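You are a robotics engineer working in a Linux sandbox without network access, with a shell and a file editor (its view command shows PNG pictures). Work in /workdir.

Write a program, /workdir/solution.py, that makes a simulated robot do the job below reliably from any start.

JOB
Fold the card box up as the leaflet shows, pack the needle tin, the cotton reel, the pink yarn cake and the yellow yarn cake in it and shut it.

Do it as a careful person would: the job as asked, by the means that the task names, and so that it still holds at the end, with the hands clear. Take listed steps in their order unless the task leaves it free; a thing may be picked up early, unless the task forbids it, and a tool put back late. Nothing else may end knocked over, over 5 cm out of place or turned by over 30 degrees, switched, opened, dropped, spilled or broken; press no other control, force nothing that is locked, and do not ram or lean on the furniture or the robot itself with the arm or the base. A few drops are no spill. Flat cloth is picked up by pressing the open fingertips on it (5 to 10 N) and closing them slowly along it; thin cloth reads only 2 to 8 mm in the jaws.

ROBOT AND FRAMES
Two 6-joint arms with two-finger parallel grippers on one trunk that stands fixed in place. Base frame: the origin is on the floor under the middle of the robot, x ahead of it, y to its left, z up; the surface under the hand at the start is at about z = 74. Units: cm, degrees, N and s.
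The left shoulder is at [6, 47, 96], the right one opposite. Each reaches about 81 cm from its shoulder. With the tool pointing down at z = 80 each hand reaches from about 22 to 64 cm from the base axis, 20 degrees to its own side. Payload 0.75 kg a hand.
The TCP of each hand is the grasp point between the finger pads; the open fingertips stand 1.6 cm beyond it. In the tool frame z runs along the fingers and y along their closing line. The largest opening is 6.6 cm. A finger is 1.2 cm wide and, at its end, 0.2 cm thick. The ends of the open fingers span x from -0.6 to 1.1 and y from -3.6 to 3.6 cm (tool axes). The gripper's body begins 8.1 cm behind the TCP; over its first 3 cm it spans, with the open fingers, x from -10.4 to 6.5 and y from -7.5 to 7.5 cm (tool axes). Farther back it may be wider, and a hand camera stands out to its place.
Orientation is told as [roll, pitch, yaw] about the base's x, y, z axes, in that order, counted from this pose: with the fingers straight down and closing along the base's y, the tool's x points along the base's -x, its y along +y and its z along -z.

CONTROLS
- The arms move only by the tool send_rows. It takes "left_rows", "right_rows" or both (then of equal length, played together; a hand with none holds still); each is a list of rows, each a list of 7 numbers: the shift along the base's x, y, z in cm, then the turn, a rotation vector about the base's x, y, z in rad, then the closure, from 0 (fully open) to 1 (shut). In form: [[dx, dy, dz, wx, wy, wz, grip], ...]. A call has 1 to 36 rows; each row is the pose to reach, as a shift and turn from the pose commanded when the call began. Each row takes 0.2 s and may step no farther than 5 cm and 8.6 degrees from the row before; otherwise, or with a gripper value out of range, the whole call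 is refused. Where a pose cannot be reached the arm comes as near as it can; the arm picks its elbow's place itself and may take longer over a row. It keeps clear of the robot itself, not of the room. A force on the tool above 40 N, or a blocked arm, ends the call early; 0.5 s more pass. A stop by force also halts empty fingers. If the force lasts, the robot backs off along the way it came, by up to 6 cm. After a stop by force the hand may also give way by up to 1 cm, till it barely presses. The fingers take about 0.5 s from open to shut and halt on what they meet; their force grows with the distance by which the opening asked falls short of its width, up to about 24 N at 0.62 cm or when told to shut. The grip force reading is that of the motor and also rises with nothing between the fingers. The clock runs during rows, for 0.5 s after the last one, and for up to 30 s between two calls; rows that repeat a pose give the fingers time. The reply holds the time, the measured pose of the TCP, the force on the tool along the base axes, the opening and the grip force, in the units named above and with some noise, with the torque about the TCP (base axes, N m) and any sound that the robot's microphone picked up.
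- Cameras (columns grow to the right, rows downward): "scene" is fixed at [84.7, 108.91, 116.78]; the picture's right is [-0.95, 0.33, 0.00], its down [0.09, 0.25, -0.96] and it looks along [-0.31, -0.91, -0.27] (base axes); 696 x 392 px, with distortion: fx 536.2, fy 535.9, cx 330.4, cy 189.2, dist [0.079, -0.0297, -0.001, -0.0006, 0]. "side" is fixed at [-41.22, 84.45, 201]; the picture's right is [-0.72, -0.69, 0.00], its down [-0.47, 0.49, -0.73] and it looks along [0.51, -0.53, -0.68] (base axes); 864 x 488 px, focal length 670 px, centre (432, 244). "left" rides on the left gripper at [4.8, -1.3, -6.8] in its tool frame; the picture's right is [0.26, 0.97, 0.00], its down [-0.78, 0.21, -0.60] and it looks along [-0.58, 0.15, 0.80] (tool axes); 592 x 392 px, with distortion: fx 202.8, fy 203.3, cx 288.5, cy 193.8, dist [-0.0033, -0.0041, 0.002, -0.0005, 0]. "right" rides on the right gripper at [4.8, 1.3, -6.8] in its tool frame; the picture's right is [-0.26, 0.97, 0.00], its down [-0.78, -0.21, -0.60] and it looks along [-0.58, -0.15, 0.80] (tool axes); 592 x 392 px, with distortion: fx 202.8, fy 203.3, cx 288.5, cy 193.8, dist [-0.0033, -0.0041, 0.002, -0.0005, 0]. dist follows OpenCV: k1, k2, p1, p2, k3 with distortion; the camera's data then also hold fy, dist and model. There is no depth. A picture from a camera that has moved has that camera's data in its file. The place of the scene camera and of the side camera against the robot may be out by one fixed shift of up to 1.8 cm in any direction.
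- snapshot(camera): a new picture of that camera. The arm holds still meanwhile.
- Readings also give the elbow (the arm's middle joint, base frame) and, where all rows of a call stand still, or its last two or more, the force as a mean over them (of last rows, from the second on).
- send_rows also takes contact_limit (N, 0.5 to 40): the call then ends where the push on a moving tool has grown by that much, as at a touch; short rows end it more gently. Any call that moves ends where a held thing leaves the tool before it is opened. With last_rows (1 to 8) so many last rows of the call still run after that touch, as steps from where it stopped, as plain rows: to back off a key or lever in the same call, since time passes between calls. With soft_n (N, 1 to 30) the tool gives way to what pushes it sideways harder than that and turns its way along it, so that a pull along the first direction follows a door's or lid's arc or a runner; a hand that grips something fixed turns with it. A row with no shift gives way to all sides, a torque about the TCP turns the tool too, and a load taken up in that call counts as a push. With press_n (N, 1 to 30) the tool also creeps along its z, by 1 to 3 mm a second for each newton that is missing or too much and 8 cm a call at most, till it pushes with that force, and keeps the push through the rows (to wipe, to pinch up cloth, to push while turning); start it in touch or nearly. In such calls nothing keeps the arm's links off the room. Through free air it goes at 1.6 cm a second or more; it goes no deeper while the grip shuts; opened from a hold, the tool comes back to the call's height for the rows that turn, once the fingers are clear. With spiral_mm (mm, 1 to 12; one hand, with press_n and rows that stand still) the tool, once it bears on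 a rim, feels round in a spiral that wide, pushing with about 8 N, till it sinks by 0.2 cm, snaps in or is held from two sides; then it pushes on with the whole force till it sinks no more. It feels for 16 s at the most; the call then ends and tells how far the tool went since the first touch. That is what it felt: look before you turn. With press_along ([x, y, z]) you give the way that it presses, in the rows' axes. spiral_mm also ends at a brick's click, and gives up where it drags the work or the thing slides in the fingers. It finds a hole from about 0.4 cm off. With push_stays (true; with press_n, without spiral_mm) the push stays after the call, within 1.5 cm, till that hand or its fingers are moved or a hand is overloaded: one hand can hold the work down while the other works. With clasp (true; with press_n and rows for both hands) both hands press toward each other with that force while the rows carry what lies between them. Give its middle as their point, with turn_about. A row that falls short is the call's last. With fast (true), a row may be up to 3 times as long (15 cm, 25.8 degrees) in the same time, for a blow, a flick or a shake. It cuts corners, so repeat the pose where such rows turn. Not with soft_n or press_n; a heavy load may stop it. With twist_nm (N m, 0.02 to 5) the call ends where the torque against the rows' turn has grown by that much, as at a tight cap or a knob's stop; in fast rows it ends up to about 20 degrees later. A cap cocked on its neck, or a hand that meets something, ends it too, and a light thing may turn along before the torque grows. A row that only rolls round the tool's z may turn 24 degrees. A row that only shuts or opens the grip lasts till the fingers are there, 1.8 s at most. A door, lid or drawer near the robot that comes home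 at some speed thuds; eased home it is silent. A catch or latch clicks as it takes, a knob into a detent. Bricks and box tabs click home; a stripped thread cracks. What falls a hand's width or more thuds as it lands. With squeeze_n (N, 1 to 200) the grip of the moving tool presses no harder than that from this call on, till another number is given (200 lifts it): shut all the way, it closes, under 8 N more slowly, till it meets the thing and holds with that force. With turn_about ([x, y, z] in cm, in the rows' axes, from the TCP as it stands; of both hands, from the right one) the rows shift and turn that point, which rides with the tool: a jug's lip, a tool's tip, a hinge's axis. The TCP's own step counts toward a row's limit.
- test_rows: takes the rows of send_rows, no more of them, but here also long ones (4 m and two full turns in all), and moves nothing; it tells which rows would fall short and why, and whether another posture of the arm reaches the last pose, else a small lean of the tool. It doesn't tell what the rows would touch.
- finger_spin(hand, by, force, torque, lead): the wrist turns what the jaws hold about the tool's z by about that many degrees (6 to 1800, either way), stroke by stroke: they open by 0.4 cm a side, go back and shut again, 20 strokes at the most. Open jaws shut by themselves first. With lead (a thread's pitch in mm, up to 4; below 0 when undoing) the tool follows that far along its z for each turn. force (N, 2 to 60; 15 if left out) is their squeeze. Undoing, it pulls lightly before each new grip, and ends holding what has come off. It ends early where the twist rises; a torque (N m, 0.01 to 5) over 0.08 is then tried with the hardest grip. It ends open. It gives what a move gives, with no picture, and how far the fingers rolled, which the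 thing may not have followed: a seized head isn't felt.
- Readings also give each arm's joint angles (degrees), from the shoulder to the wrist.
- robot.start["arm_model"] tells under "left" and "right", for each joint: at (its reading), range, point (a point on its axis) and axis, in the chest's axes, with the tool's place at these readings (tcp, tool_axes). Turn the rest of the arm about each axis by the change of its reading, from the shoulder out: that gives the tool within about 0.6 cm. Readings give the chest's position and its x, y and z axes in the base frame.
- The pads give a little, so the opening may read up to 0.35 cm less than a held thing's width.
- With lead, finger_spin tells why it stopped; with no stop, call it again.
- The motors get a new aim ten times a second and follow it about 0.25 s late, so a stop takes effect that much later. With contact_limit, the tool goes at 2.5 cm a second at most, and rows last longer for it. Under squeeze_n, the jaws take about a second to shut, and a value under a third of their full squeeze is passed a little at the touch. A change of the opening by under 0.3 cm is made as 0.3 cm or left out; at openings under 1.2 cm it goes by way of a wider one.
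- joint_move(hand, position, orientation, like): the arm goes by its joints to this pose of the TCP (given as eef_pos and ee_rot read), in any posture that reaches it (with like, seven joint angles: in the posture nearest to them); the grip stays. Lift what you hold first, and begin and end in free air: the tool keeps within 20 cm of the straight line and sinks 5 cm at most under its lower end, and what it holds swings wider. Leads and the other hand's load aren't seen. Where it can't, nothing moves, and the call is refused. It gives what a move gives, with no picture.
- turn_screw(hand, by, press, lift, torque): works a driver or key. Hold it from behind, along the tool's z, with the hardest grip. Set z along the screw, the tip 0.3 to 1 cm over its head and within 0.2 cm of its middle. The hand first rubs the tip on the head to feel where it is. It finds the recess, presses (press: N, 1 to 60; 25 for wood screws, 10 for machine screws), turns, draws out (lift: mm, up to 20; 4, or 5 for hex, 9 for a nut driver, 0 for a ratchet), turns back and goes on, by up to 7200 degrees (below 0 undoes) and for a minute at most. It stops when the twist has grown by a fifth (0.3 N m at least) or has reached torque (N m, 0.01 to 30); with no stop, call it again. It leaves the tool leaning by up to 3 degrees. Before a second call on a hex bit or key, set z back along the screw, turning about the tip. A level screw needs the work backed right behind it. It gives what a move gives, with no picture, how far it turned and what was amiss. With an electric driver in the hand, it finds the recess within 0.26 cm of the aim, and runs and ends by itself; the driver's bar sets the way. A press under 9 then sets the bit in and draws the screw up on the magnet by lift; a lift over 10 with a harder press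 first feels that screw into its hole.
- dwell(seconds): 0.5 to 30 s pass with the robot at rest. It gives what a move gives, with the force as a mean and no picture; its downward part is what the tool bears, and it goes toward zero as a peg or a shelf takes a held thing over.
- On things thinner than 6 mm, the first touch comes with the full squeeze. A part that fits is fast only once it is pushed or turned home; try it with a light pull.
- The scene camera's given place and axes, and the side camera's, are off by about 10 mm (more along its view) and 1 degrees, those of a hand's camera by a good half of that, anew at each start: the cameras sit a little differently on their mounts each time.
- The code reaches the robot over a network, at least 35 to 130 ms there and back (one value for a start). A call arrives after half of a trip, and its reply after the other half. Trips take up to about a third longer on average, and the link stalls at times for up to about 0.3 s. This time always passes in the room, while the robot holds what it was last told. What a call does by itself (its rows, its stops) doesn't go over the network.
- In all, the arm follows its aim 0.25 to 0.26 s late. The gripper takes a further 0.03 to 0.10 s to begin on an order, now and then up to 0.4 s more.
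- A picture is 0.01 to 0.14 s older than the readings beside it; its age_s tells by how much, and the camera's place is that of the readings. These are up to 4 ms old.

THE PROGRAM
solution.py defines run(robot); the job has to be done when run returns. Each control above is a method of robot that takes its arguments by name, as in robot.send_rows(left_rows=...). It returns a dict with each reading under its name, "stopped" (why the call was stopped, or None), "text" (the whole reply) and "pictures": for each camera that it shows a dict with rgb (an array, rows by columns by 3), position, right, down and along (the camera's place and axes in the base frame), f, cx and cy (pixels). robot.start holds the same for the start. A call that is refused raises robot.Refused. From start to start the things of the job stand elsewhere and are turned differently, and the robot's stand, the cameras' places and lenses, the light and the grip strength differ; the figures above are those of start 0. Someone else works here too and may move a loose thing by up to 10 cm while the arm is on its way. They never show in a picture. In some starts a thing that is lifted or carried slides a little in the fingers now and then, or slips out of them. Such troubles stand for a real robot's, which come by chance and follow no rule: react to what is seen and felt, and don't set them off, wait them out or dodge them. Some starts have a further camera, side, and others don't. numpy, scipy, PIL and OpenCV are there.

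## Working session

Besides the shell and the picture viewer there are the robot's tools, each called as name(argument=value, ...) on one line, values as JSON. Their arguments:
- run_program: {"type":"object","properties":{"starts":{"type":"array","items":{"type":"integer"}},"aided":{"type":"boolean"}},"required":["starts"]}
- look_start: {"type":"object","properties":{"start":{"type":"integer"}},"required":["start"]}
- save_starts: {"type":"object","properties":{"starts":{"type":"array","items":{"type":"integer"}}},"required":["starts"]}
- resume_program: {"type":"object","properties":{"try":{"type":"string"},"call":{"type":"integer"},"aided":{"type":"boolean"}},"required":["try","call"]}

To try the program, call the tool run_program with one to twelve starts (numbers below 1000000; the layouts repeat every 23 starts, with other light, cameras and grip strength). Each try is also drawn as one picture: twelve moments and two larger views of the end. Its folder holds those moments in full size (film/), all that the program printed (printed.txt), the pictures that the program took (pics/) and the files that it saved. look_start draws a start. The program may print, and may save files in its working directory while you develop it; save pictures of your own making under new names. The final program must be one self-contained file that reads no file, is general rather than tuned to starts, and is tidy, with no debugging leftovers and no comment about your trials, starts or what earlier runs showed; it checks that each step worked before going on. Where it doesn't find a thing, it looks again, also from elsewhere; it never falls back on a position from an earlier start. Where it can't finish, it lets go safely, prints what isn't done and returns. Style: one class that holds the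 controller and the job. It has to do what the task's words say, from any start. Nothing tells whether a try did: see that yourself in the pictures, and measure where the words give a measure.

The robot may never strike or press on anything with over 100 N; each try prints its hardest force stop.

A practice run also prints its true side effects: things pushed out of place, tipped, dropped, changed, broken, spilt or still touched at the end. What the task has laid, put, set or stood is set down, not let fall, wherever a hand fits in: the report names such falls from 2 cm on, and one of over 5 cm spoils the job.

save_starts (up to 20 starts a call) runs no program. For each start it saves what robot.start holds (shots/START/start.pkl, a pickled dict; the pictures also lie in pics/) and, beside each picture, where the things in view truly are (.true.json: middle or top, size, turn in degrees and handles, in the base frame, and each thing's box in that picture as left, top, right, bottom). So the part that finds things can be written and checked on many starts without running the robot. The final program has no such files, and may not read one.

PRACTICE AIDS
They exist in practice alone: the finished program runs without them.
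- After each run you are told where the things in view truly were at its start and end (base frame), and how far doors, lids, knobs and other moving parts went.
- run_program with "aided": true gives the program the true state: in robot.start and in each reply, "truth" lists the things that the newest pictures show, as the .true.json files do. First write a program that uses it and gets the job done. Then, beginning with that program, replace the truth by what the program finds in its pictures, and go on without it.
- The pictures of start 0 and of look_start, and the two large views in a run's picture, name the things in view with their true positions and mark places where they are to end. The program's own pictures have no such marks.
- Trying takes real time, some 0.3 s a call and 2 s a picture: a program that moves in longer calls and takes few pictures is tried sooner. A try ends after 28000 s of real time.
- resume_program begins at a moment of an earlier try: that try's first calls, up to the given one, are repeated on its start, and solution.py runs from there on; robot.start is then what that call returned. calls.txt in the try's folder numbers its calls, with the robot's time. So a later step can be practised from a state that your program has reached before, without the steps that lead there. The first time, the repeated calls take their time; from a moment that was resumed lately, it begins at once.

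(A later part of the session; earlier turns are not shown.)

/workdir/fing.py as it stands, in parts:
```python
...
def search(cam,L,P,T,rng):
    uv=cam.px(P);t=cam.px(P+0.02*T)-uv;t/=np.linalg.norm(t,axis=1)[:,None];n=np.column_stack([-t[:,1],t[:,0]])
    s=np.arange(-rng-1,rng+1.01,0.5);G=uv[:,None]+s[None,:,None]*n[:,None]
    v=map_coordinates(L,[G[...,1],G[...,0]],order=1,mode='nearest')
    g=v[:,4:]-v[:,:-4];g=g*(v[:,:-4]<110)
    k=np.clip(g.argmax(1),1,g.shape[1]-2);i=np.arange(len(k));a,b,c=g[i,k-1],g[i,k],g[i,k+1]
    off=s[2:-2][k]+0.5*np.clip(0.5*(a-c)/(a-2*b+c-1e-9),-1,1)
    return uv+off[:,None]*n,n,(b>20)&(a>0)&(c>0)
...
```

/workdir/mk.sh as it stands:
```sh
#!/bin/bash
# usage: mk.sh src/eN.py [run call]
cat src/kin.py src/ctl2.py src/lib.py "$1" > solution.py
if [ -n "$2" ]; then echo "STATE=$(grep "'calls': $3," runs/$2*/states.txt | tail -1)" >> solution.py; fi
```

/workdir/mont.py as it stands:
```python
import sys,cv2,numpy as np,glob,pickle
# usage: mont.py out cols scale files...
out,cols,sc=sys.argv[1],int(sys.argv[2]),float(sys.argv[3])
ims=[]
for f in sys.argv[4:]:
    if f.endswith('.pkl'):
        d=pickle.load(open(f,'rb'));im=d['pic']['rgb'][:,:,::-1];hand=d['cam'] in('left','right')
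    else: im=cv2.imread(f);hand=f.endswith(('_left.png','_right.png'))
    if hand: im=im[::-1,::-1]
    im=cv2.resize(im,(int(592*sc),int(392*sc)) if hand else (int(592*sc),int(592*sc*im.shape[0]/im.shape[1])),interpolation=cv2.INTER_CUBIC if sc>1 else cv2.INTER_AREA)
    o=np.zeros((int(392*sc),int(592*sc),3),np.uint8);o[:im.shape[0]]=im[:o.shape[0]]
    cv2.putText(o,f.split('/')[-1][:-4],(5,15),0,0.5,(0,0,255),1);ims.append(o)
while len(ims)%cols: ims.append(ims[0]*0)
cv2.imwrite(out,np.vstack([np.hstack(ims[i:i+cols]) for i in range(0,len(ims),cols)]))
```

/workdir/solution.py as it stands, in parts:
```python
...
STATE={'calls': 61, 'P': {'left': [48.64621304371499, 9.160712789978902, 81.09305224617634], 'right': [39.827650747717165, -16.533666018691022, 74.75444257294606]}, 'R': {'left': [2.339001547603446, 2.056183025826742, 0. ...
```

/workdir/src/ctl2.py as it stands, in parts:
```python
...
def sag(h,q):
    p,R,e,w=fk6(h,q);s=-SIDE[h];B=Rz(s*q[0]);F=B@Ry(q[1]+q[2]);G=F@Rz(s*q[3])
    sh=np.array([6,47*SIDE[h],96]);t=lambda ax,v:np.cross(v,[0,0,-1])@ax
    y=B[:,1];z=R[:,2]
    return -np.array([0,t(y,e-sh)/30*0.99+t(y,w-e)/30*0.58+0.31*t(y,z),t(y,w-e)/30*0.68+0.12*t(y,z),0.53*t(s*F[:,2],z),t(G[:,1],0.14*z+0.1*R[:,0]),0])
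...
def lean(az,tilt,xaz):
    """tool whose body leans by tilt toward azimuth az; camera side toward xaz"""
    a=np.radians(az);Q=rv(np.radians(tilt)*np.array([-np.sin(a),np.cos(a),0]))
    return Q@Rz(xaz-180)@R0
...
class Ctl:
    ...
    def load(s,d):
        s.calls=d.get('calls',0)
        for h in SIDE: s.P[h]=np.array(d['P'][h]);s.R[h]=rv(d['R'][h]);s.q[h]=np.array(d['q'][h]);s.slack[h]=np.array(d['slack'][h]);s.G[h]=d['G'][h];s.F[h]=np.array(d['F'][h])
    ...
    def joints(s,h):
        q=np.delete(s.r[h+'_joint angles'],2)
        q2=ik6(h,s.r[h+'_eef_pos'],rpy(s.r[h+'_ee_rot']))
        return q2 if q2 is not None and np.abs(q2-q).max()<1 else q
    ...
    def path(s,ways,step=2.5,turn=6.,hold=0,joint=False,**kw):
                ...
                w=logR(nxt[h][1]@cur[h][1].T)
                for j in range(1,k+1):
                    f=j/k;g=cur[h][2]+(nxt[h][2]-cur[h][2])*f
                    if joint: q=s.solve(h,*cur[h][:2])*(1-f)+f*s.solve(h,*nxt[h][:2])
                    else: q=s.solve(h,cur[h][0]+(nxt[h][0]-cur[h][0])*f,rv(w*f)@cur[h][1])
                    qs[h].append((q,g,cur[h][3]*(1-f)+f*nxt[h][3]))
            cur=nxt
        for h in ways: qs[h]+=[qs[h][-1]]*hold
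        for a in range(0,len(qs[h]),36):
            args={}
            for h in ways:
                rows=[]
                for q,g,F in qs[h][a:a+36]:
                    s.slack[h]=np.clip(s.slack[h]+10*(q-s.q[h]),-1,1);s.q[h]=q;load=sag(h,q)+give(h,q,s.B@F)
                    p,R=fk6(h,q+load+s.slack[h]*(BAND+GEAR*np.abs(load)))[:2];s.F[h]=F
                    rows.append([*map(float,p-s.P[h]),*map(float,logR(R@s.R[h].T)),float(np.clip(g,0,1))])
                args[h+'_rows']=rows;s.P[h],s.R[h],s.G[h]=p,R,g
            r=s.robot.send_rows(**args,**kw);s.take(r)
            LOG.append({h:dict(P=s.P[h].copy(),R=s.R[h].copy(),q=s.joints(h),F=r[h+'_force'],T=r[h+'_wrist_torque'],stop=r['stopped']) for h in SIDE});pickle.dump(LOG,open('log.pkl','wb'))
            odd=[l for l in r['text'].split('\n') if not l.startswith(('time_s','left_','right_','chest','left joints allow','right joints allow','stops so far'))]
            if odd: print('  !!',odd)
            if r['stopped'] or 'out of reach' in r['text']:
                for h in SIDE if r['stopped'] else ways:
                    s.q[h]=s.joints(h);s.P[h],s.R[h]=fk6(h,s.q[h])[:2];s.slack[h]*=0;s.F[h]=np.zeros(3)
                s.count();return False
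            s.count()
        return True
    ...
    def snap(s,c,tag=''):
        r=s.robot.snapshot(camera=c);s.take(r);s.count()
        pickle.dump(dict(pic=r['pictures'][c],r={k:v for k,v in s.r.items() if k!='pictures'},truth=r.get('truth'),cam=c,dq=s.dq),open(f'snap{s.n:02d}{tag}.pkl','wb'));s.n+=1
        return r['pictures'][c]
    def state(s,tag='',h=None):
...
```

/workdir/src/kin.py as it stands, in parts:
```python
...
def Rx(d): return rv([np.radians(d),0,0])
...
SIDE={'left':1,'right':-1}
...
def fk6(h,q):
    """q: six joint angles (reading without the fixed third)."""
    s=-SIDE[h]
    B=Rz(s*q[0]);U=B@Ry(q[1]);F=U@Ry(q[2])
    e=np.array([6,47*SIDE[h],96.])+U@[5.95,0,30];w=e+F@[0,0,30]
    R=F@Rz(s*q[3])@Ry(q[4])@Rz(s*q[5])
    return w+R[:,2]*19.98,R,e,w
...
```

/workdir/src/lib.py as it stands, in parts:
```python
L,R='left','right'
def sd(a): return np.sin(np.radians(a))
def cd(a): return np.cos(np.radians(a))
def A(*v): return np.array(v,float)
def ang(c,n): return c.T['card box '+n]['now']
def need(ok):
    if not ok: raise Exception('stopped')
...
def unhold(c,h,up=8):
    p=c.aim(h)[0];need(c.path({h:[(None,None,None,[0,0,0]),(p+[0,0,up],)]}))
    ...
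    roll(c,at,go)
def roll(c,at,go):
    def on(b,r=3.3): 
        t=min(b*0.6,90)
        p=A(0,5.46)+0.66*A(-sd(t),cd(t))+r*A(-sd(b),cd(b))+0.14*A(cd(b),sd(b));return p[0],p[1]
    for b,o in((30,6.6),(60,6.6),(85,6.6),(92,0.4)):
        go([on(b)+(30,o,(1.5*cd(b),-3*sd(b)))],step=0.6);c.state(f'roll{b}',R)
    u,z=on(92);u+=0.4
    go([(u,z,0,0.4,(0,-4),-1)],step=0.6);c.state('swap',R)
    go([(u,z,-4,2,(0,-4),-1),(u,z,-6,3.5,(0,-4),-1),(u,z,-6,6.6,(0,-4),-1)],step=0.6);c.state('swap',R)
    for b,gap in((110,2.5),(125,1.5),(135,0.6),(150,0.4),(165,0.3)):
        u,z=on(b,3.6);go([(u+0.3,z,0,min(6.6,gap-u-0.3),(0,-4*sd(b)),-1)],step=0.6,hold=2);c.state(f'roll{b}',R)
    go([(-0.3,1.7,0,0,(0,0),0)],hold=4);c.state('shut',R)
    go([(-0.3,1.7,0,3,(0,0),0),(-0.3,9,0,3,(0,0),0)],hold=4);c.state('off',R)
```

resume_program(try="044_start5", call=61, aided=true)

```text
start 5: the program crashed; ended at 248 s after 22 calls; force stops 1, the hardest at 44 N; side effects: pack is still touched; pack front is still touched; pack inner is still touched; picture: runs/045_start5/film.png
truly, at the start (base frame, cm): card box middle [39.2, -5.4, 74.1], turned 1.0 degrees; needle tin middle [43.2, -33.1, 74.9], turned -23.0 degrees; card box inside top [39.2, -5.3, 74.3], turned 1.0 degrees; cotton reel middle [59.0, -24.3, 75.1], turned -43.0 degrees; pink yarn cake middle [40.4, 35.3, 75.2], turned -104.0 degrees; yellow yarn cake middle [54.2, 32.4, 75.2], turned 89.0 degrees; card box front wall middle [39.4, -16.8, 74.1], turned to -0.0 degrees (shut 90.0, open 0.0); card box wall top middle [39.4, -19.8, 74.1], turned to -0.0 degrees (shut 90.0, open 0.0); card box inner wall middle [39.5, -22.7, 74.1], turned to -0.0 degrees (shut 90.0, open 0.0); card box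 left front ear middle [28.6, -16.9, 74.1], turned to -0.0 degrees (shut 90.0, open 0.0); card box right front ear middle [50.2, -16.5, 74.1], turned to -0.0 degrees (shut 90.0, open 0.0); card box left side middle [28.4, -5.6, 74.1], turned to -0.0 degrees (shut 90.0, open 0.0); card box right side middle [50.0, -5.3, 74.1], turned to -0.0 degrees (shut 90.0, open 0.0); card box left lid wing middle [29.1, 16.9, 74.1], turned to 0.0 degrees (shut 90.0, open 0.0); card box lid middle [38.9, 16.7, 74.1], turned to 0.0 degrees (shut 90.0, open 0.0); card box left back ear middle [28.2, 5.6, 74.1], turned to 0.0 degrees (shut 90.0, open 0.0)
truly, at the end (base frame, cm): card box middle [39.6, -3.0, 74.1], turned 1.0 degrees; needle tin middle [43.2, -33.1, 74.9], turned -23.0 degrees; card box inside top [39.6, -2.8, 74.3], turned 1.0 degrees; cotton reel middle [59.0, -24.3, 75.1], turned -43.0 degrees; pink yarn cake middle [40.4, 35.3, 75.2], turned -104.0 degrees; yellow yarn cake middle [54.2, 32.4, 75.2], turned 89.0 degrees; card box wall top middle [39.7, -11.3, 79.5], turned to 81.4 degrees (shut 90.0, open 0.0); card box inner wall middle [39.7, -8.3, 79.3], turned to 13.6 degrees (shut 90.0, open 0.0); card box back wall middle [39.4, 8.3, 74.2], turned to 0.2 degrees (shut 90.0, open 0.0); card box front wall middle [39.7, -11.6, 76.8], turned to 90.5 degrees (shut 90.0, open 0.0); card box left back ear middle [34.2, 5.2, 76.8], turned to 89.9 degrees (shut 90.0, open 0.0); card box right back ear middle [44.7, 5.4, 76.9], turned to 90.0 degrees (shut 90.0, open 0.0); card box right front ear middle [45.0, -11.1, 76.9], turned to 92.5 degrees (shut 90.0, open 0.0); card box left front ear middle [34.5, -11.2, 76.8], turned to 93.2 degrees (shut 90.0, open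 0.0); card box left side middle [31.4, -3.1, 76.8], turned to 90.5 degrees (shut 90.0, open 0.0); card box right side middle [47.8, -2.9, 76.8], turned to 88.6 degrees (shut 90.0, open 0.0)
truly, parts that move: card box front wall turns from 90 (shut) to 0 (open) degrees: -0 at the start, -0.1 to 90.5 on the way, 90.5 at the end; card box wall top turns from 90 (shut) to 0 (open) degrees: -0 at the start, -0 to 93.8 on the way, 81.4 at the end; card box inner wall turns from 90 (shut) to 0 (open) degrees: -0 at the start, -0 to 22.4 on the way, 13.6 at the end; card box left front ear turns from 90 (shut) to 0 (open) degrees: -0 at the start, -72.8 to 156.1 on the way, 93.2 at the end; card box right front ear turns from 90 (shut) to 0 (open) degrees: -0 at the start, -29.5 to 157.1 on the way, 92.5 at the end; card box left side turns from 90 (shut) to 0 (open) degrees: -0 at the start, -0 to 159.2 on the way, 90.5 at the end; card box right side turns from 90 (shut) to 0 (open) degrees: -0 at the start, -0 to 147.3 on the way, 88.6 at the end; card box left lid wing turns from 90 (shut) to 0 (open) degrees: 0 at the start, 0 to 0.1 on the way, 0.1 at the end
[63] top e[-0.1 -0.3  0.4] o0.22 T=1 SL=90 SR=92 eFL=90 eFR=91 eBL=90 eBR=156 x=39.3 y=-3.0 yaw=1.0
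[64] off e[0.1 0.  0. ] o2.39 SR=88 eBR=90 x=39.4
[66] free  
[70] push e[ 0.1 -0.1 -0.2] o6.59 F=3 T=2 I=2 x=39.5
[71] push e[0.2 0.2 0.2] o6.52 F=12 T=8 I=7
[72] scoop e[0.2 0.3 0.2] o6.51 F=40
[73] up e[-0.1  0.5  0.1] o6.5 F=88 T=7 I=6
[74] roll30 e[0.1 0.  0.1] o6.51 F=90 T=16 I=12
[75] roll60 e[0.1 0.1 0.2] o6.48 T=43 I=13
[76] roll85 e[0.1 0.1 0.2] o6.45 T=67
[77] roll92 e[0.1 0.2 0.2] o0.28 F=78 T=88 I=10
[78] swap e[0.1 0.3 0.2] o0.34 F=73 T=92 SR=89 eFR=88
[79] swap e[ 0.   0.4 -0.1] o6.59 F=75 T=94 I=8 eFR=89
[80] roll110 e[0.1 0.1 0.7] o6.15 F=76 T=89 I=19 SR=90 eFL=92 eFR=90
[81] roll125 e[0.1 0.3 1.6] o4.93 F=75 T=87 I=22 SL=91 eFL=94 eFR=91
[82] roll135 e[0.1 0.8 2.4] o3.72 F=90 T=80 I=12 SL=90 SR=89 eFL=93 eFR=92
  !! ['stopped in row 3 (right hand): the force on the tool passed its limit at 44 N (the readings are from after the stop); the commanded pose is now the measured one']
Traceback (most recent call last):
  File "solution.py", line 261, in run
    front(c)
    ~~~~~^^^
  File "solution.py", line 239, in front
    roll(c,at,go)
    ~~~~^^^^^^^^^
  File "solution.py", line 250, in roll
    u,z=on(b,3.6);go([(u+0.3,z,0,min(6.6,gap-u-0.3),(0,-4*sd(b)),-1)],step=0.6,hold=2);c.state(f'roll{b}',R)
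                  ~~^^^^^^^^^^^^^^^^^^^^^^^^^^^^^^^^^^^^^^^^^^^^^^^^^^^^^^^^^^^^^^^^^^
  File "solution.py", line 224, in go
    def go(pts,back=0,**kw): need(c.path({R:[at(*p) for p in pts],L:[(None,None,None,[0,-back,-25])]*len(pts)},**kw))
                             ~~~~^^^^^^^^^^^^^^^^^^^^^^^^^^^^^^^^^^^^^^^^^^^^^^^^^^^^^^^^^^^^^^^^^^^^^^^^^^^^^^^^^^^^
  File "solution.py", line 184, in need
    if not ok: raise Exception('stopped')
               ^^^^^^^^^^^^^^^^^^^^^^^^^^
Exception: stopped
```

```bash
cd /workdir && python3 - <<'E'
s=open('src/lib.py').read()
a=s.index("def roll(c,at,go):")
s=s[:a]+'''def roll(c,at=None,go=None):
    def at(u,z,rho=3.5,o=6.6,F=(0,0),k=1):
        return (A(0,-8.66-u,z)+k*A(0,cd(rho),sd(rho))*o/2,Rx(rho)@lean(0,0,180),1-o/6.6,A(0,F[0],F[1]))
    def go(pts,back=0,**kw): need(c.path({R:[at(*p) for p in pts],L:[(None,None,None,[0,-back,-25])]*len(pts)},**kw))
    def on(b,r=3.4):
        t=min(b*0.85,90)
        return A(0,5.46)+0.66*A(-sd(t),cd(t))+r*A(-sd(b),cd(b))+0.14*A(cd(b),sd(b))
    go([(5,8.3,30),(9,6,30),(15.5,5,30),(15.5,3,30)]);c.state('let go',R)
    go([(9.5*cd(a)+0.4,9.5*sd(a),30,4.8,(0,0),-1) for a in(35,35)]+[(9.3*cd(a)+0.4,9.3*sd(a),30,4.8,(1.5*sd(a),1.5*cd(a)),-1) for a in(50,70,90)],step=0.9);c.state('up',R)
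    go([(*(on(b)+[0.2,0]),30,4.8,(2*cd(b),-2*sd(b)),-1) for b in(20,40,60,75)],step=0.6);c.state('roll75',R)
    for b,zo,f in((90,3.2,3),(105,2.8,5),(120,2.5,5),(135,2.2,4),(150,2.0,3),(165,1.8,2)):
        n=on(b);d=n-A(0.1,zo);go([(*n,np.degrees(np.arctan2(d[1],-d[0])),np.hypot(*d),(0,-f),-1)],step=0.4);c.state(f'roll{b}',R)
    go([(-0.33,1.8,0,0,(0,0),0)],hold=4);c.state('shut',R)
    go([(-0.33,1.8,0,3,(0,0),0),(-0.33,9,0,3,(0,0),0)],hold=4);c.state('off',R)
'''
open('src/lib.py','w').write(s)
E
cat > src/e19.py <<'E'
def run(robot):
    c=Ctl(robot);c.load(STATE)
    roll(c);unhold(c,L)
    c.snap('scene');c.snap(R);c.snap(L);c.state()
E
./mk.sh src/e19.py 045 73
```

```text
(no output)
```

resume_program(try="045_start5", call=73, aided=true)

```text
start 5: the program crashed; ended at 248 s after 8 calls; force stops 0; side effects: pack is still touched; pack front is still touched; pack inner is still touched; picture: runs/046_start5/film.png
truly, at the start (base frame, cm): card box middle [39.2, -5.4, 74.1], turned 1.0 degrees; needle tin middle [43.2, -33.1, 74.9], turned -23.0 degrees; card box inside top [39.2, -5.3, 74.3], turned 1.0 degrees; cotton reel middle [59.0, -24.3, 75.1], turned -43.0 degrees; pink yarn cake middle [40.4, 35.3, 75.2], turned -104.0 degrees; yellow yarn cake middle [54.2, 32.4, 75.2], turned 89.0 degrees; card box front wall middle [39.4, -16.8, 74.1], turned to -0.0 degrees (shut 90.0, open 0.0); card box wall top middle [39.4, -19.8, 74.1], turned to -0.0 degrees (shut 90.0, open 0.0); card box inner wall middle [39.5, -22.7, 74.1], turned to -0.0 degrees (shut 90.0, open 0.0); card box left front ear middle [28.6, -16.9, 74.1], turned to -0.0 degrees (shut 90.0, open 0.0); card box right front ear middle [50.2, -16.5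, 74.1], turned to -0.0 degrees (shut 90.0, open 0.0); card box left side middle [28.4, -5.6, 74.1], turned to -0.0 degrees (shut 90.0, open 0.0); card box right side middle [50.0, -5.3, 74.1], turned to -0.0 degrees (shut 90.0, open 0.0); card box left lid wing middle [29.1, 16.9, 74.1], turned to 0.0 degrees (shut 90.0, open 0.0); card box lid middle [38.9, 16.7, 74.1], turned to 0.0 degrees (shut 90.0, open 0.0); card box left back ear middle [28.2, 5.6, 74.1], turned to 0.0 degrees (shut 90.0, open 0.0)
truly, at the end (base frame, cm): card box middle [39.5, -3.0, 74.1], turned 1.0 degrees; needle tin middle [43.2, -33.1, 74.9], turned -23.0 degrees; card box inside top [39.5, -2.9, 74.3], turned 1.0 degrees; cotton reel middle [59.0, -24.3, 75.1], turned -43.0 degrees; pink yarn cake middle [40.4, 35.3, 75.2], turned -104.0 degrees; yellow yarn cake middle [54.2, 32.4, 75.2], turned 89.0 degrees; card box wall top middle [39.6, -11.4, 79.4], turned to 96.9 degrees (shut 90.0, open 0.0); card box front wall middle [39.6, -11.7, 76.8], turned to 89.8 degrees (shut 90.0, open 0.0); card box inner wall middle [39.6, -9.5, 77.2], turned to 47.4 degrees (shut 90.0, open 0.0); card box back wall middle [39.4, 8.3, 74.2], turned to 0.2 degrees (shut 90.0, open 0.0); card box right front ear middle [44.8, -11.3, 76.8], turned to 89.9 degrees (shut 90.0, open 0.0); card box left back ear middle [34.2, 5.2, 76.8], turned to 89.9 degrees (shut 90.0, open 0.0); card box right back ear middle [44.6, 5.3, 76.8], turned to 90.0 degrees (shut 90.0, open 0.0); card box left front ear middle [34.4, -11.4, 76.8], turned to 89.8 degrees (shut 90.0, open 0.0); card box right side middle [47.7, -2.9, 76.8], turned to 90.1 degrees (shut 90.0, open 0.0); card box left side middle [31.4,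 -3.1, 76.8], turned to 90.4 degrees (shut 90.0, open 0.0)
truly, parts that move: card box front wall turns from 90 (shut) to 0 (open) degrees: -0 at the start, -0.1 to 90.5 on the way, 89.8 at the end; card box wall top turns from 90 (shut) to 0 (open) degrees: -0 at the start, -0 to 97.9 on the way, 96.9 at the end; card box inner wall turns from 90 (shut) to 0 (open) degrees: -0 at the start, -0 to 47.4 on the way, 47.4 at the end; card box left front ear turns from 90 (shut) to 0 (open) degrees: -0 at the start, -0 to 90.3 on the way, 89.8 at the end; card box right front ear turns from 90 (shut) to 0 (open) degrees: -0 at the start, -0 to 91.3 on the way, 89.9 at the end; card box left side turns from 90 (shut) to 0 (open) degrees: -0 at the start, -0 to 90.4 on the way, 90.4 at the end; card box right side turns from 90 (shut) to 0 (open) degrees: -0 at the start, -0 to 92 on the way, 90.1 at the end; card box left lid wing turns from 90 (shut) to 0 (open) degrees: 0 at the start, 0 to 0 on the way, 0 at the end
[74] let go e[0.1 0.  0.1] o6.48 F=41 T=1 I=1 SL=90 SR=88 eFR=91 eBL=90 eBR=90 x=39.5 y=-3.0 yaw=1.0
[75] up e[-0.1  0.4  0.1] o4.77 F=89 T=4 I=3 eFL=90
[76] roll75 e[-0.   0.3  0.2] o4.8 F=90 T=59 I=13
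[77] roll90 e[0.1 0.1 0.2] o4.84 T=76 I=12
[78] roll105 e[ 0.1 -0.1 -0.1] o4.55 T=96 SR=90
[79] roll120 e[ 0.2 -0.   0.2] o3.93 T=98 I=20 eFR=90
[80] roll135 e[ 0.2 -0.   0.3] o3.23 I=35
  !! ['stopped in row 2 (right hand): the held thing left the tool; the commanded pose is now the measured one']
Traceback (most recent call last):
  File "solution.py", line 256, in run
    roll(c);unhold(c,L)
    ~~~~^^^
  File "solution.py", line 251, in roll
    n=on(b);d=n-A(0.1,zo);go([(*n,np.degrees(np.arctan2(d[1],-d[0])),np.hypot(*d),(0,-f),-1)],step=0.4);c.state(f'roll{b}',R)
                          ~~^^^^^^^^^^^^^^^^^^^^^^^^^^^^^^^^^^^^^^^^^^^^^^^^^^^^^^^^^^^^^^^^^^^^^^^^^^^
  File "solution.py", line 243, in go
    def go(pts,back=0,**kw): need(c.path({R:[at(*p) for p in pts],L:[(None,None,None,[0,-back,-25])]*len(pts)},**kw))
                             ~~~~^^^^^^^^^^^^^^^^^^^^^^^^^^^^^^^^^^^^^^^^^^^^^^^^^^^^^^^^^^^^^^^^^^^^^^^^^^^^^^^^^^^^
  File "solution.py", line 184, in need
    if not ok: raise Exception('stopped')
               ^^^^^^^^^^^^^^^^^^^^^^^^^^
Exception: stopped
```

```bash
cd /workdir && python3 - <<'E'
s=open('src/ctl2.py').read()
s=s.replace("""        for a in range(0,len(qs[h]),36):
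            args={}""","""        a=0
        while a<len(qs[h]):
            args={}""")
s=s.replace("""            if r['stopped'] or 'out of reach' in r['text']:
""","""            a+=36
            if r['stopped'] and 'left the tool' in r['text']:
                a+=int(re.search(r'stopped in row (\\d+)',r['text']).group(1))-37
                for k in SIDE:
                    s.P[k],s.R[k]=fk6(k,s.joints(k))[:2]
                    if k in ways: s.q[k]=qs[k][a][0]
            elif r['stopped'] or 'out of reach' in r['text']:
""")
s="import re\n"+s
open('src/ctl2.py','w').write(s)
E
./mk.sh src/e19.py 045 73
```

```text
(no output)
```

resume_program(try="045_start5", call=73, aided=true)

```text
start 5: the program ran to its end; ended at 258 s after 16 calls; force stops 0; side effects: none; picture: runs/047_start5/film.png
truly, at the start (base frame, cm): card box middle [39.2, -5.4, 74.1], turned 1.0 degrees; needle tin middle [43.2, -33.1, 74.9], turned -23.0 degrees; card box inside top [39.2, -5.3, 74.3], turned 1.0 degrees; cotton reel middle [59.0, -24.3, 75.1], turned -43.0 degrees; pink yarn cake middle [40.4, 35.3, 75.2], turned -104.0 degrees; yellow yarn cake middle [54.2, 32.4, 75.2], turned 89.0 degrees; card box front wall middle [39.4, -16.8, 74.1], turned to -0.0 degrees (shut 90.0, open 0.0); card box wall top middle [39.4, -19.8, 74.1], turned to -0.0 degrees (shut 90.0, open 0.0); card box inner wall middle [39.5, -22.7, 74.1], turned to -0.0 degrees (shut 90.0, open 0.0); card box left front ear middle [28.6, -16.9, 74.1], turned to -0.0 degrees (shut 90.0, open 0.0); card box right front ear middle [50.2, -16.5, 74.1], turned to -0.0 degrees (shut 90.0, open 0.0); card box left side middle [28.4, -5.6, 74.1], turned to -0.0 degrees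 (shut 90.0, open 0.0); card box right side middle [50.0, -5.3, 74.1], turned to -0.0 degrees (shut 90.0, open 0.0); card box left lid wing middle [29.1, 16.9, 74.1], turned to 0.0 degrees (shut 90.0, open 0.0); card box lid middle [38.9, 16.7, 74.1], turned to 0.0 degrees (shut 90.0, open 0.0); card box left back ear middle [28.2, 5.6, 74.1], turned to 0.0 degrees (shut 90.0, open 0.0)
truly, at the end (base frame, cm): card box middle [39.6, -2.9, 74.1], turned 1.0 degrees; needle tin middle [43.2, -33.1, 74.9], turned -23.0 degrees; card box inside top [39.6, -2.8, 74.3], turned 1.0 degrees; cotton reel middle [59.0, -24.3, 75.1], turned -43.0 degrees; pink yarn cake middle [40.4, 35.3, 75.2], turned -104.0 degrees; yellow yarn cake middle [54.2, 32.4, 75.2], turned 89.0 degrees; card box inner wall middle [39.8, -12.8, 80.5], turned to 34.6 degrees (shut 90.0, open 0.0); card box wall top middle [39.8, -14.9, 78.6], turned to 55.8 degrees (shut 90.0, open 0.0); card box front wall middle [39.8, -13.3, 76.2], turned to 50.2 degrees (shut 90.0, open 0.0); card box right back ear middle [44.8, 5.5, 76.9], turned to 89.9 degrees (shut 90.0, open 0.0); card box right front ear middle [45.1, -11.2, 76.9], turned to 89.3 degrees (shut 90.0, open 0.0); card box left back ear middle [34.3, 5.3, 76.8], turned to 89.8 degrees (shut 90.0, open 0.0); card box left front ear middle [34.6, -11.4, 76.8], turned to 89.4 degrees (shut 90.0, open 0.0); card box back wall middle [39.4, 8.4, 74.2], turned to 0.1 degrees (shut 90.0, open 0.0); card box right side middle [47.9, -2.8, 76.8], turned to 88.2 degrees (shut 90.0, open 0.0); card box left side middle [31.5, -3.1, 76.8], turned to 90.4 degrees (shut 90.0, open 0.0)
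truly, parts that move: card box front wall turns from 90 (shut) to 0 (open) degrees: -0 at the start, -0 to 90.5 on the way, 50.2 at the end; card box wall top turns from 90 (shut) to 0 (open) degrees: -0 at the start, -0 to 97.5 on the way, 55.8 at the end; card box inner wall turns from 90 (shut) to 0 (open) degrees: -0 at the start, -0 to 64.3 on the way, 34.6 at the end; card box left front ear turns from 90 (shut) to 0 (open) degrees: -0 at the start, -0 to 90.4 on the way, 89.4 at the end; card box right front ear turns from 90 (shut) to 0 (open) degrees: -0 at the start, -0 to 91.5 on the way, 89.3 at the end; card box left side turns from 90 (shut) to 0 (open) degrees: -0 at the start, -0 to 90.4 on the way, 90.4 at the end; card box right side turns from 90 (shut) to 0 (open) degrees: -0 at the start, -0 to 90.2 on the way, 88.2 at the end; card box left lid wing turns from 90 (shut) to 0 (open) degrees: 0 at the start, 0 to 0 on the way, 0 at the end
[74] let go e[0.2 0.  0.1] o6.48 F=41 T=1 I=1 SL=90 SR=88 eFR=91 eBL=90 eBR=90 x=39.5 y=-3.0 yaw=1.0
[75] up e[-0.1  0.4  0.1] o4.77 F=89 T=4 I=3 eFL=90
[76] roll75 e[0.  0.3 0.2] o4.8 F=90 T=58 I=13
[77] roll90 e[0.1 0.1 0.2] o4.84 T=75
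[78] roll105 e[ 0.2 -0.1 -0. ] o4.56 F=89 T=94 I=12 SR=90 eFR=92
[79] roll120 e[ 0.2 -0.   0.2] o4.02 F=88 T=97 I=21 eFR=90
[80] roll135 e[ 0.3 -0.1  0.3] o3.21 F=89 T=98 I=37
  !! ['stopped in row 2 (right hand): the held thing left the tool; the commanded pose is now the measured one']
[82] roll150 e[ 0.3 -0.   0.3] o2.55 T=97 I=53
[83] roll165 e[0.4 0.2 0.4] o1.96 T=96 I=64 x=39.6
[84] shut e[0.4 0.7 1.2] o1.83 B=2 tilt=1
[85] off e[0.3 0.7 1. ] o3.04 F=50 T=56 I=35 SR=88 eFL=89 eFR=89 B=0 tilt=0
[89]   y=-2.9
```

```bash
cd /workdir && python3 - <<'E'
s=open('src/ctl2.py').read()
s=s.replace("""                for k in SIDE:
                    s.P[k],s.R[k]=fk6(k,s.joints(k))[:2]
                    if k in ways: s.q[k]=qs[k][a][0]
""","""                for k in SIDE:
                    if k in ways: s.q[k]=qs[k][max(a-1,0)][0]
                    s.P[k],s.R[k]=fk6(k,before[k]+(s.q[k]-aimed[k]))[:2]
""")
s=s.replace("""            args={}
""","""            args={};before={k:s.joints(k) for k in SIDE};aimed=dict(s.q)
""")
open('src/ctl2.py','w').write(s)
s=open('src/lib.py').read()
a=s.index("    go([(-0.33,1.8,0,0,(0,0),0)]")
s=s[:a]+'''    go([(-2.7,0.9,0,2.9,(0,-2),-1)],step=0.4);c.state('low',R)
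    go([(-1.5,0.9,0,1.7,(0,-2),-1),(-0.33,0.9,0,0,(0,-2),0)],hold=4,step=0.3);c.state('shut',R)
    go([(-0.33,0.9,0,3,(0,0),0),(-0.33,9,0,3,(0,0),0)],hold=4);c.state('off',R)
'''
open('src/lib.py','w').write(s)
E
./mk.sh src/e19.py 045 73
```

```text
(no output)
```

resume_program(try="045_start5", call=73, aided=true)

```text
start 5: the program ran to its end; ended at 259 s after 17 calls; force stops 0; side effects: none; picture: runs/048_start5/film.png
truly, at the start (base frame, cm): card box middle [39.2, -5.4, 74.1], turned 1.0 degrees; needle tin middle [43.2, -33.1, 74.9], turned -23.0 degrees; card box inside top [39.2, -5.3, 74.3], turned 1.0 degrees; cotton reel middle [59.0, -24.3, 75.1], turned -43.0 degrees; pink yarn cake middle [40.4, 35.3, 75.2], turned -104.0 degrees; yellow yarn cake middle [54.2, 32.4, 75.2], turned 89.0 degrees; card box front wall middle [39.4, -16.8, 74.1], turned to -0.0 degrees (shut 90.0, open 0.0); card box wall top middle [39.4, -19.8, 74.1], turned to -0.0 degrees (shut 90.0, open 0.0); card box inner wall middle [39.5, -22.7, 74.1], turned to -0.0 degrees (shut 90.0, open 0.0); card box left front ear middle [28.6, -16.9, 74.1], turned to -0.0 degrees (shut 90.0, open 0.0); card box right front ear middle [50.2, -16.5, 74.1], turned to -0.0 degrees (shut 90.0, open 0.0); card box left side middle [28.4, -5.6, 74.1], turned to -0.0 degrees (shut 90.0, open 0.0); card box right side middle [50.0, -5.3, 74.1], turned to -0.0 degrees (shut 90.0, open 0.0); card box left lid wing middle [29.1, 16.9, 74.1], turned to 0.0 degrees (shut 90.0, open 0.0); card box lid middle [38.9, 16.7, 74.1], turned to 0.0 degrees (shut 90.0, open 0.0); card box left back ear middle [28.2, 5.6, 74.1], turned to 0.0 degrees (shut 90.0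, open 0.0)
truly, at the end (base frame, cm): card box middle [39.7, -3.0, 74.1], turned 1.0 degrees; needle tin middle [43.2, -33.1, 74.9], turned -23.0 degrees; card box inside top [39.7, -2.8, 74.3], turned 1.0 degrees; cotton reel middle [59.0, -24.3, 75.1], turned -43.0 degrees; pink yarn cake middle [40.4, 35.3, 75.2], turned -104.0 degrees; yellow yarn cake middle [54.2, 32.4, 75.2], turned 89.0 degrees; card box inner wall middle [39.8, -12.5, 80.3], turned to 42.2 degrees (shut 90.0, open 0.0); card box wall top middle [39.9, -14.9, 78.6], turned to 55.8 degrees (shut 90.0, open 0.0); card box front wall middle [39.9, -13.3, 76.2], turned to 50.6 degrees (shut 90.0, open 0.0); card box right back ear middle [44.8, 5.5, 76.9], turned to 89.9 degrees (shut 90.0, open 0.0); card box right front ear middle [45.1, -11.2, 76.9], turned to 89.2 degrees (shut 90.0, open 0.0); card box left back ear middle [34.3, 5.3, 76.8], turned to 89.9 degrees (shut 90.0, open 0.0); card box left front ear middle [34.6, -11.4, 76.8], turned to 89.4 degrees (shut 90.0, open 0.0); card box back wall middle [39.5, 8.4, 74.2], turned to 0.1 degrees (shut 90.0, open 0.0); card box right side middle [47.9, -2.8, 76.8], turned to 88.2 degrees (shut 90.0, open 0.0); card box left side middle [31.5, -3.1, 76.8], turned to 90.4 degrees (shut 90.0, open 0.0)
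truly, parts that move: card box front wall turns from 90 (shut) to 0 (open) degrees: -0 at the start, -0 to 90.5 on the way, 50.6 at the end; card box wall top turns from 90 (shut) to 0 (open) degrees: -0 at the start, -0 to 97.6 on the way, 55.8 at the end; card box inner wall turns from 90 (shut) to 0 (open) degrees: -0 at the start, -0 to 84 on the way, 42.2 at the end; card box left front ear turns from 90 (shut) to 0 (open) degrees: -0 at the start, -0 to 90.4 on the way, 89.4 at the end; card box right front ear turns from 90 (shut) to 0 (open) degrees: -0 at the start, -0 to 91 on the way, 89.2 at the end; card box left side turns from 90 (shut) to 0 (open) degrees: -0 at the start, -0 to 90.4 on the way, 90.4 at the end; card box right side turns from 90 (shut) to 0 (open) degrees: -0 at the start, -0 to 90.1 on the way, 88.2 at the end; card box left lid wing turns from 90 (shut) to 0 (open) degrees: 0 at the start, 0 to 0 on the way, 0 at the end
[74] let go e[0.2 0.  0.1] o6.48 F=41 T=1 I=1 SL=90 SR=88 eFR=91 eBL=90 eBR=90 x=39.5 y=-3.0 yaw=1.0
[75] up e[-0.1  0.4  0.1] o4.77 F=89 T=4 I=3 eFL=90
[76] roll75 e[0.  0.3 0.2] o4.8 F=90 T=58 I=13
[77] roll90 e[0.1 0.1 0.2] o4.84 T=74
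[78] roll105 e[ 0.2 -0.2 -0.1] o4.56 F=89 T=96 I=12 SR=90
[79] roll120 e[ 0.2 -0.   0.2] o4.05 T=98 I=20 eFR=90
[80] roll135 e[ 0.3 -0.1  0.3] o3.21 I=38
  !! ['stopped in row 2 (right hand): the held thing left the tool; the commanded pose is now the measured one']
[82] roll150 e[ 0.3 -0.   0.4] o2.49 T=97 I=53
[83] roll165 e[0.4 0.1 0.5] o1.93 T=96 I=64 x=39.6
[84] low e[0.7 0.2 1.1] o2.94 F=90 T=97 I=54
[85] shut e[0.8 0.6 1.2] o1.72 F=89 T=82 I=84 y=-2.9
[86] off e[0.7 0.2 1.1] o3.02 F=51 T=56 I=42 SR=88 eFL=89 eFR=89
[90]   x=39.7 y=-3.0
```

```bash
cd /workdir && python3 - <<'E'
s=open('src/ctl2.py').read()
s=s.replace("s.P[k],s.R[k]=fk6(k,before[k]+(s.q[k]-aimed[k]))[:2]","s.P[k],s.R[k]=fk6(k,s.joints(k)+sag(k,s.joints(k)))[:2];print(k,s.P[k]-s.r[k+'_eef_pos'])")
s=s.replace("s.q[h]=s.joints(h);s.P[h],s.R[h]=fk6(h,s.q[h])[:2]","s.q[h]=s.joints(h);s.P[h],s.R[h]=fk6(h,s.q[h]+sag(h,s.q[h]))[:2]")
s=s.replace(";before={k:s.joints(k) for k in SIDE};aimed=dict(s.q)","")
open('src/ctl2.py','w').write(s)
E
sed -i 's/roll(c);unhold(c,L)/roll(c);unhold(c,L);c.state("free",L)/' src/e19.py
./mk.sh src/e19.py 045 73
```

```text
(no output)
```

resume_program(try="045_start5", call=73, aided=true)

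```text
start 5: the program ran to its end; ended at 259 s after 17 calls; force stops 0; side effects: none; picture: runs/049_start5/film.png
truly, at the start (base frame, cm): card box middle [39.2, -5.4, 74.1], turned 1.0 degrees; needle tin middle [43.2, -33.1, 74.9], turned -23.0 degrees; card box inside top [39.2, -5.3, 74.3], turned 1.0 degrees; cotton reel middle [59.0, -24.3, 75.1], turned -43.0 degrees; pink yarn cake middle [40.4, 35.3, 75.2], turned -104.0 degrees; yellow yarn cake middle [54.2, 32.4, 75.2], turned 89.0 degrees; card box front wall middle [39.4, -16.8, 74.1], turned to -0.0 degrees (shut 90.0, open 0.0); card box wall top middle [39.4, -19.8, 74.1], turned to -0.0 degrees (shut 90.0, open 0.0); card box inner wall middle [39.5, -22.7, 74.1], turned to -0.0 degrees (shut 90.0, open 0.0); card box left front ear middle [28.6, -16.9, 74.1], turned to -0.0 degrees (shut 90.0, open 0.0); card box right front ear middle [50.2, -16.5, 74.1], turned to -0.0 degrees (shut 90.0, open 0.0); card box left side middle [28.4, -5.6, 74.1], turned to -0.0 degrees (shut 90.0, open 0.0); card box right side middle [50.0, -5.3, 74.1], turned to -0.0 degrees (shut 90.0, open 0.0); card box left lid wing middle [29.1, 16.9, 74.1], turned to 0.0 degrees (shut 90.0, open 0.0); card box lid middle [38.9, 16.7, 74.1], turned to 0.0 degrees (shut 90.0, open 0.0); card box left back ear middle [28.2, 5.6, 74.1], turned to 0.0 degrees (shut 90.0, open 0.0)
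truly, at the end (base frame, cm): card box middle [39.6, -3.1, 74.1], turned 1.0 degrees; needle tin middle [43.2, -33.1, 74.9], turned -23.0 degrees; card box inside top [39.6, -2.9, 74.3], turned 1.0 degrees; cotton reel middle [59.0, -24.3, 75.1], turned -43.0 degrees; pink yarn cake middle [40.4, 35.3, 75.2], turned -104.0 degrees; yellow yarn cake middle [54.2, 32.4, 75.2], turned 89.0 degrees; card box wall top middle [39.7, -11.5, 79.6], turned to 69.7 degrees (shut 90.0, open 0.0); card box inner wall middle [39.7, -11.1, 77.1], turned to 108.5 degrees (shut 90.0, open 0.0); card box front wall middle [39.8, -11.8, 76.8], turned to 89.8 degrees (shut 90.0, open 0.0); card box left back ear middle [34.3, 5.1, 76.8], turned to 89.9 degrees (shut 90.0, open 0.0); card box right back ear middle [44.8, 5.3, 76.8], turned to 89.9 degrees (shut 90.0, open 0.0); card box right front ear middle [45.0, -11.4, 76.8], turned to 89.6 degrees (shut 90.0, open 0.0); card box left front ear middle [34.6, -11.5, 76.8], turned to 89.6 degrees (shut 90.0, open 0.0); card box back wall middle [39.5, 8.2, 74.1], turned to 0.0 degrees (shut 90.0, open 0.0); card box left side middle [31.5, -3.2, 76.8], turned to 90.4 degrees (shut 90.0, open 0.0); card box right side middle [47.8, -3.0, 76.8], turned to 89.2 degrees (shut 90.0, open 0.0)
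truly, parts that move: card box front wall turns from 90 (shut) to 0 (open) degrees: -0 at the start, -0 to 90.5 on the way, 89.8 at the end; card box wall top turns from 90 (shut) to 0 (open) degrees: -0 at the start, -0 to 97.6 on the way, 69.7 at the end; card box inner wall turns from 90 (shut) to 0 (open) degrees: -0 at the start, -0 to 109.6 on the way, 108.5 at the end; card box left front ear turns from 90 (shut) to 0 (open) degrees: -0 at the start, -0 to 90.4 on the way, 89.6 at the end; card box right front ear turns from 90 (shut) to 0 (open) degrees: -0 at the start, -0 to 91 on the way, 89.6 at the end; card box left side turns from 90 (shut) to 0 (open) degrees: -0 at the start, -0 to 90.4 on the way, 90.4 at the end; card box right side turns from 90 (shut) to 0 (open) degrees: -0 at the start, -0 to 90 on the way, 89.2 at the end; card box left lid wing turns from 90 (shut) to 0 (open) degrees: 0 at the start, 0 to 0 on the way, 0 at the end
[74] let go e[0.2 0.  0.1] o6.48 F=41 T=1 I=1 SL=90 SR=88 eFR=91 eBL=90 eBR=90 x=39.5 y=-3.0 yaw=1.0
[75] up e[-0.1  0.4  0.1] o4.77 F=89 T=4 I=3 eFL=90
[76] roll75 e[0.  0.3 0.2] o4.8 F=90 T=58 I=13
[77] roll90 e[0.1 0.1 0.2] o4.84 T=75
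[78] roll105 e[ 0.2 -0.2 -0.1] o4.56 F=89 T=96 I=12 SR=90
[79] roll120 e[0.2 0.  0.2] o4.03 T=98 I=19 eFR=90
  !! ['stopped in row 2 (right hand): the held thing left the tool; the commanded pose is now the measured one']
left [ 0.58 -0.55  1.54]
right [0.52 0.49 1.36]
[81] roll135 e[ 0.3 -0.   0.2] o3.51 T=97 I=35
[82] roll150 e[0.2 0.  0.1] o2.65 I=52
[83] roll165 e[0.2 0.1 0.3] o2.02 I=63
[84] low e[-0.1  0.  -0. ] o2.79 I=62
[85] shut e[-0.1  0.1  0.1] o0.83 F=90 T=70 I=110 SR=89
[86] off e[-0.  -0.3 -0.1] o3.02 I=109 x=39.6
[87] free e[-0.   0.2 -0.2] o0.0 I=108 y=-3.1
[90]
```

```bash
cd /workdir && ls runs/049_start5/pics && python3 mont.py v/a.png 2 1.0 runs/049_start5/pics/*.png; python3 - <<'E'
import pickle,json
d=pickle.load(open('runs/049_start5/snap02.pkl','rb'))
print(d['r']['text'])
for t in d['truth']:
    if t['name'] in('card box','card box inner wall','card box wall top','card box inside'): print(t)
E
```

```text
121_scene.json
121_scene.png
122_right.json
122_right.png
123_left.json
123_left.png
time_s: 259.0
left_eef_pos: [39.38, 4.79, 83.79]
left_ee_rot: [-3.8, -37.6, -84.8]
left_force: [0.0, 0.5, -6.6]
left_wrist_torque: [-0.09, -0.09, 0.04]
left_opening: 0.0
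left_grip_force: 25.3
left_joint angles: [41.8, 32.9, 0.0, 94.8, 50.5, 36.9, -81.8]
left_elbow: [21.9, 32.79, 117.91]
right_eef_pos: [39.97, -11.79, 84.61]
right_ee_rot: [0.0, 0.9, 0.3]
right_force: [0.7, 2.4, -4.7]
right_wrist_torque: [0.04, -0.14, -0.01]
right_opening: 3.02
right_grip_force: 0.0
right_joint angles: [45.8, 34.7, 0.0, 80.4, 0.8, 65.6, 45.0]
right_elbow: [21.31, -31.31, 117.31]
left joints allow a turn about the tool's z of: [90.0, -250.0]
chest position: [0.0, -0.0, 96.0]
chest axes: [[1.0, 0.0, 0.0], [0.0, 1.0, 0.0], [0.0, 0.0, 1.0]]
{'name': 'card box', 'centre': [39.6, -3.1, 74.1], 'size': [16.3, 17.3, 0.3], 'yaw': 1.0, 'tilt': 0, 'foot_top_z': [74.0, 74.3]}
{'name': 'card box inside', 'top': [39.6, -2.9, 74.3], 'size': [13.6, 13.6], 'yaw': 1.0}
{'name': 'card box wall top', 'centre': [39.7, -11.5, 79.6], 'moves': 'turns', 'axis': [-1.0, -0.01, 0.0], 'pivot': [39.8, -11.8, 79.5], 'now': 69.7, 'shut_open': [90.0, 0.0]}
{'name': 'card box inner wall', 'centre': [39.7, -11.1, 77.1], 'handles': [[39.7, -11.0, 75.3]], 'moves': 'turns', 'axis': [-1.0, -0.01, 0.0], 'pivot': [39.7, -11.2, 79.7], 'now': 108.5, 'shut_open': [90.0, 0.0]}
```

View /workdir/v/a.png

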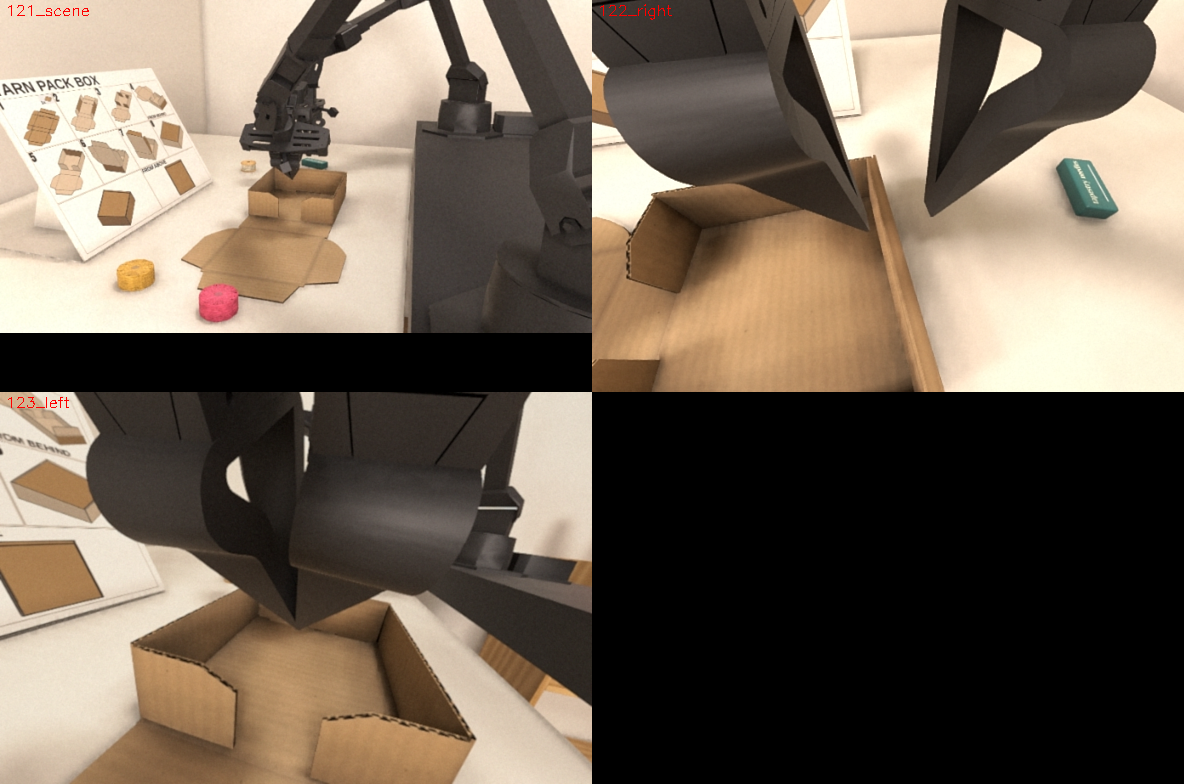

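```bash
cd /workdir && cat > src/e20.py <<'E'
def run(robot):
    c=Ctl(robot);c.load(STATE)
    def at(u,z,rho=3.5,o=6.6,F=(0,0),k=1):
        return (A(0,-8.66-u,z)+k*A(0,cd(rho),sd(rho))*o/2,Rx(rho)@lean(0,0,180),1-o/6.6,A(0,F[0],F[1]))
    def go(pts,back=0,**kw): need(c.path({R:[at(*p) for p in pts],L:[(None,None,None,[0,-back,-25])]*len(pts)},**kw))
    def st(t):
        c.state(t,R);print('    ',[ang(c,n) for n in('front wall','wall top','inner wall')],c.r['right_grip_force'])
    st('start')
    go([(-0.33,0.9,0,0,(0,-8),0)],hold=8);st('down')
    go([(-0.33,0.9,0,0.4,(0,-2),0)],hold=8);st('0.4')
    go([(-0.33,0.9,0,0.75,(0,-2),0)],hold=8);st('0.75')
    go([(-0.33,0.9,0,1.1,(0,-2),0)],hold=8);st('1.1')
    go([(-0.33,0.9,0,3,(0,0),0),(-0.33,7,0,3,(0,0),0),(-0.6,7,0,0,(0,0),0),(-0.6,5.9,0,0,(0,0),0)],hold=2);st('off')
    go([(-0.6,5.7,0,0,(0,-10),0)],hold=4);st('10')
    go([(-0.6,5.7,0,0,(0,-20),0)],hold=4);st('20')
    go([(-0.6,9,0,0,(0,0),0)],hold=4);st('off')
E
./mk.sh src/e20.py 049 85
```

```text
(no output)
```

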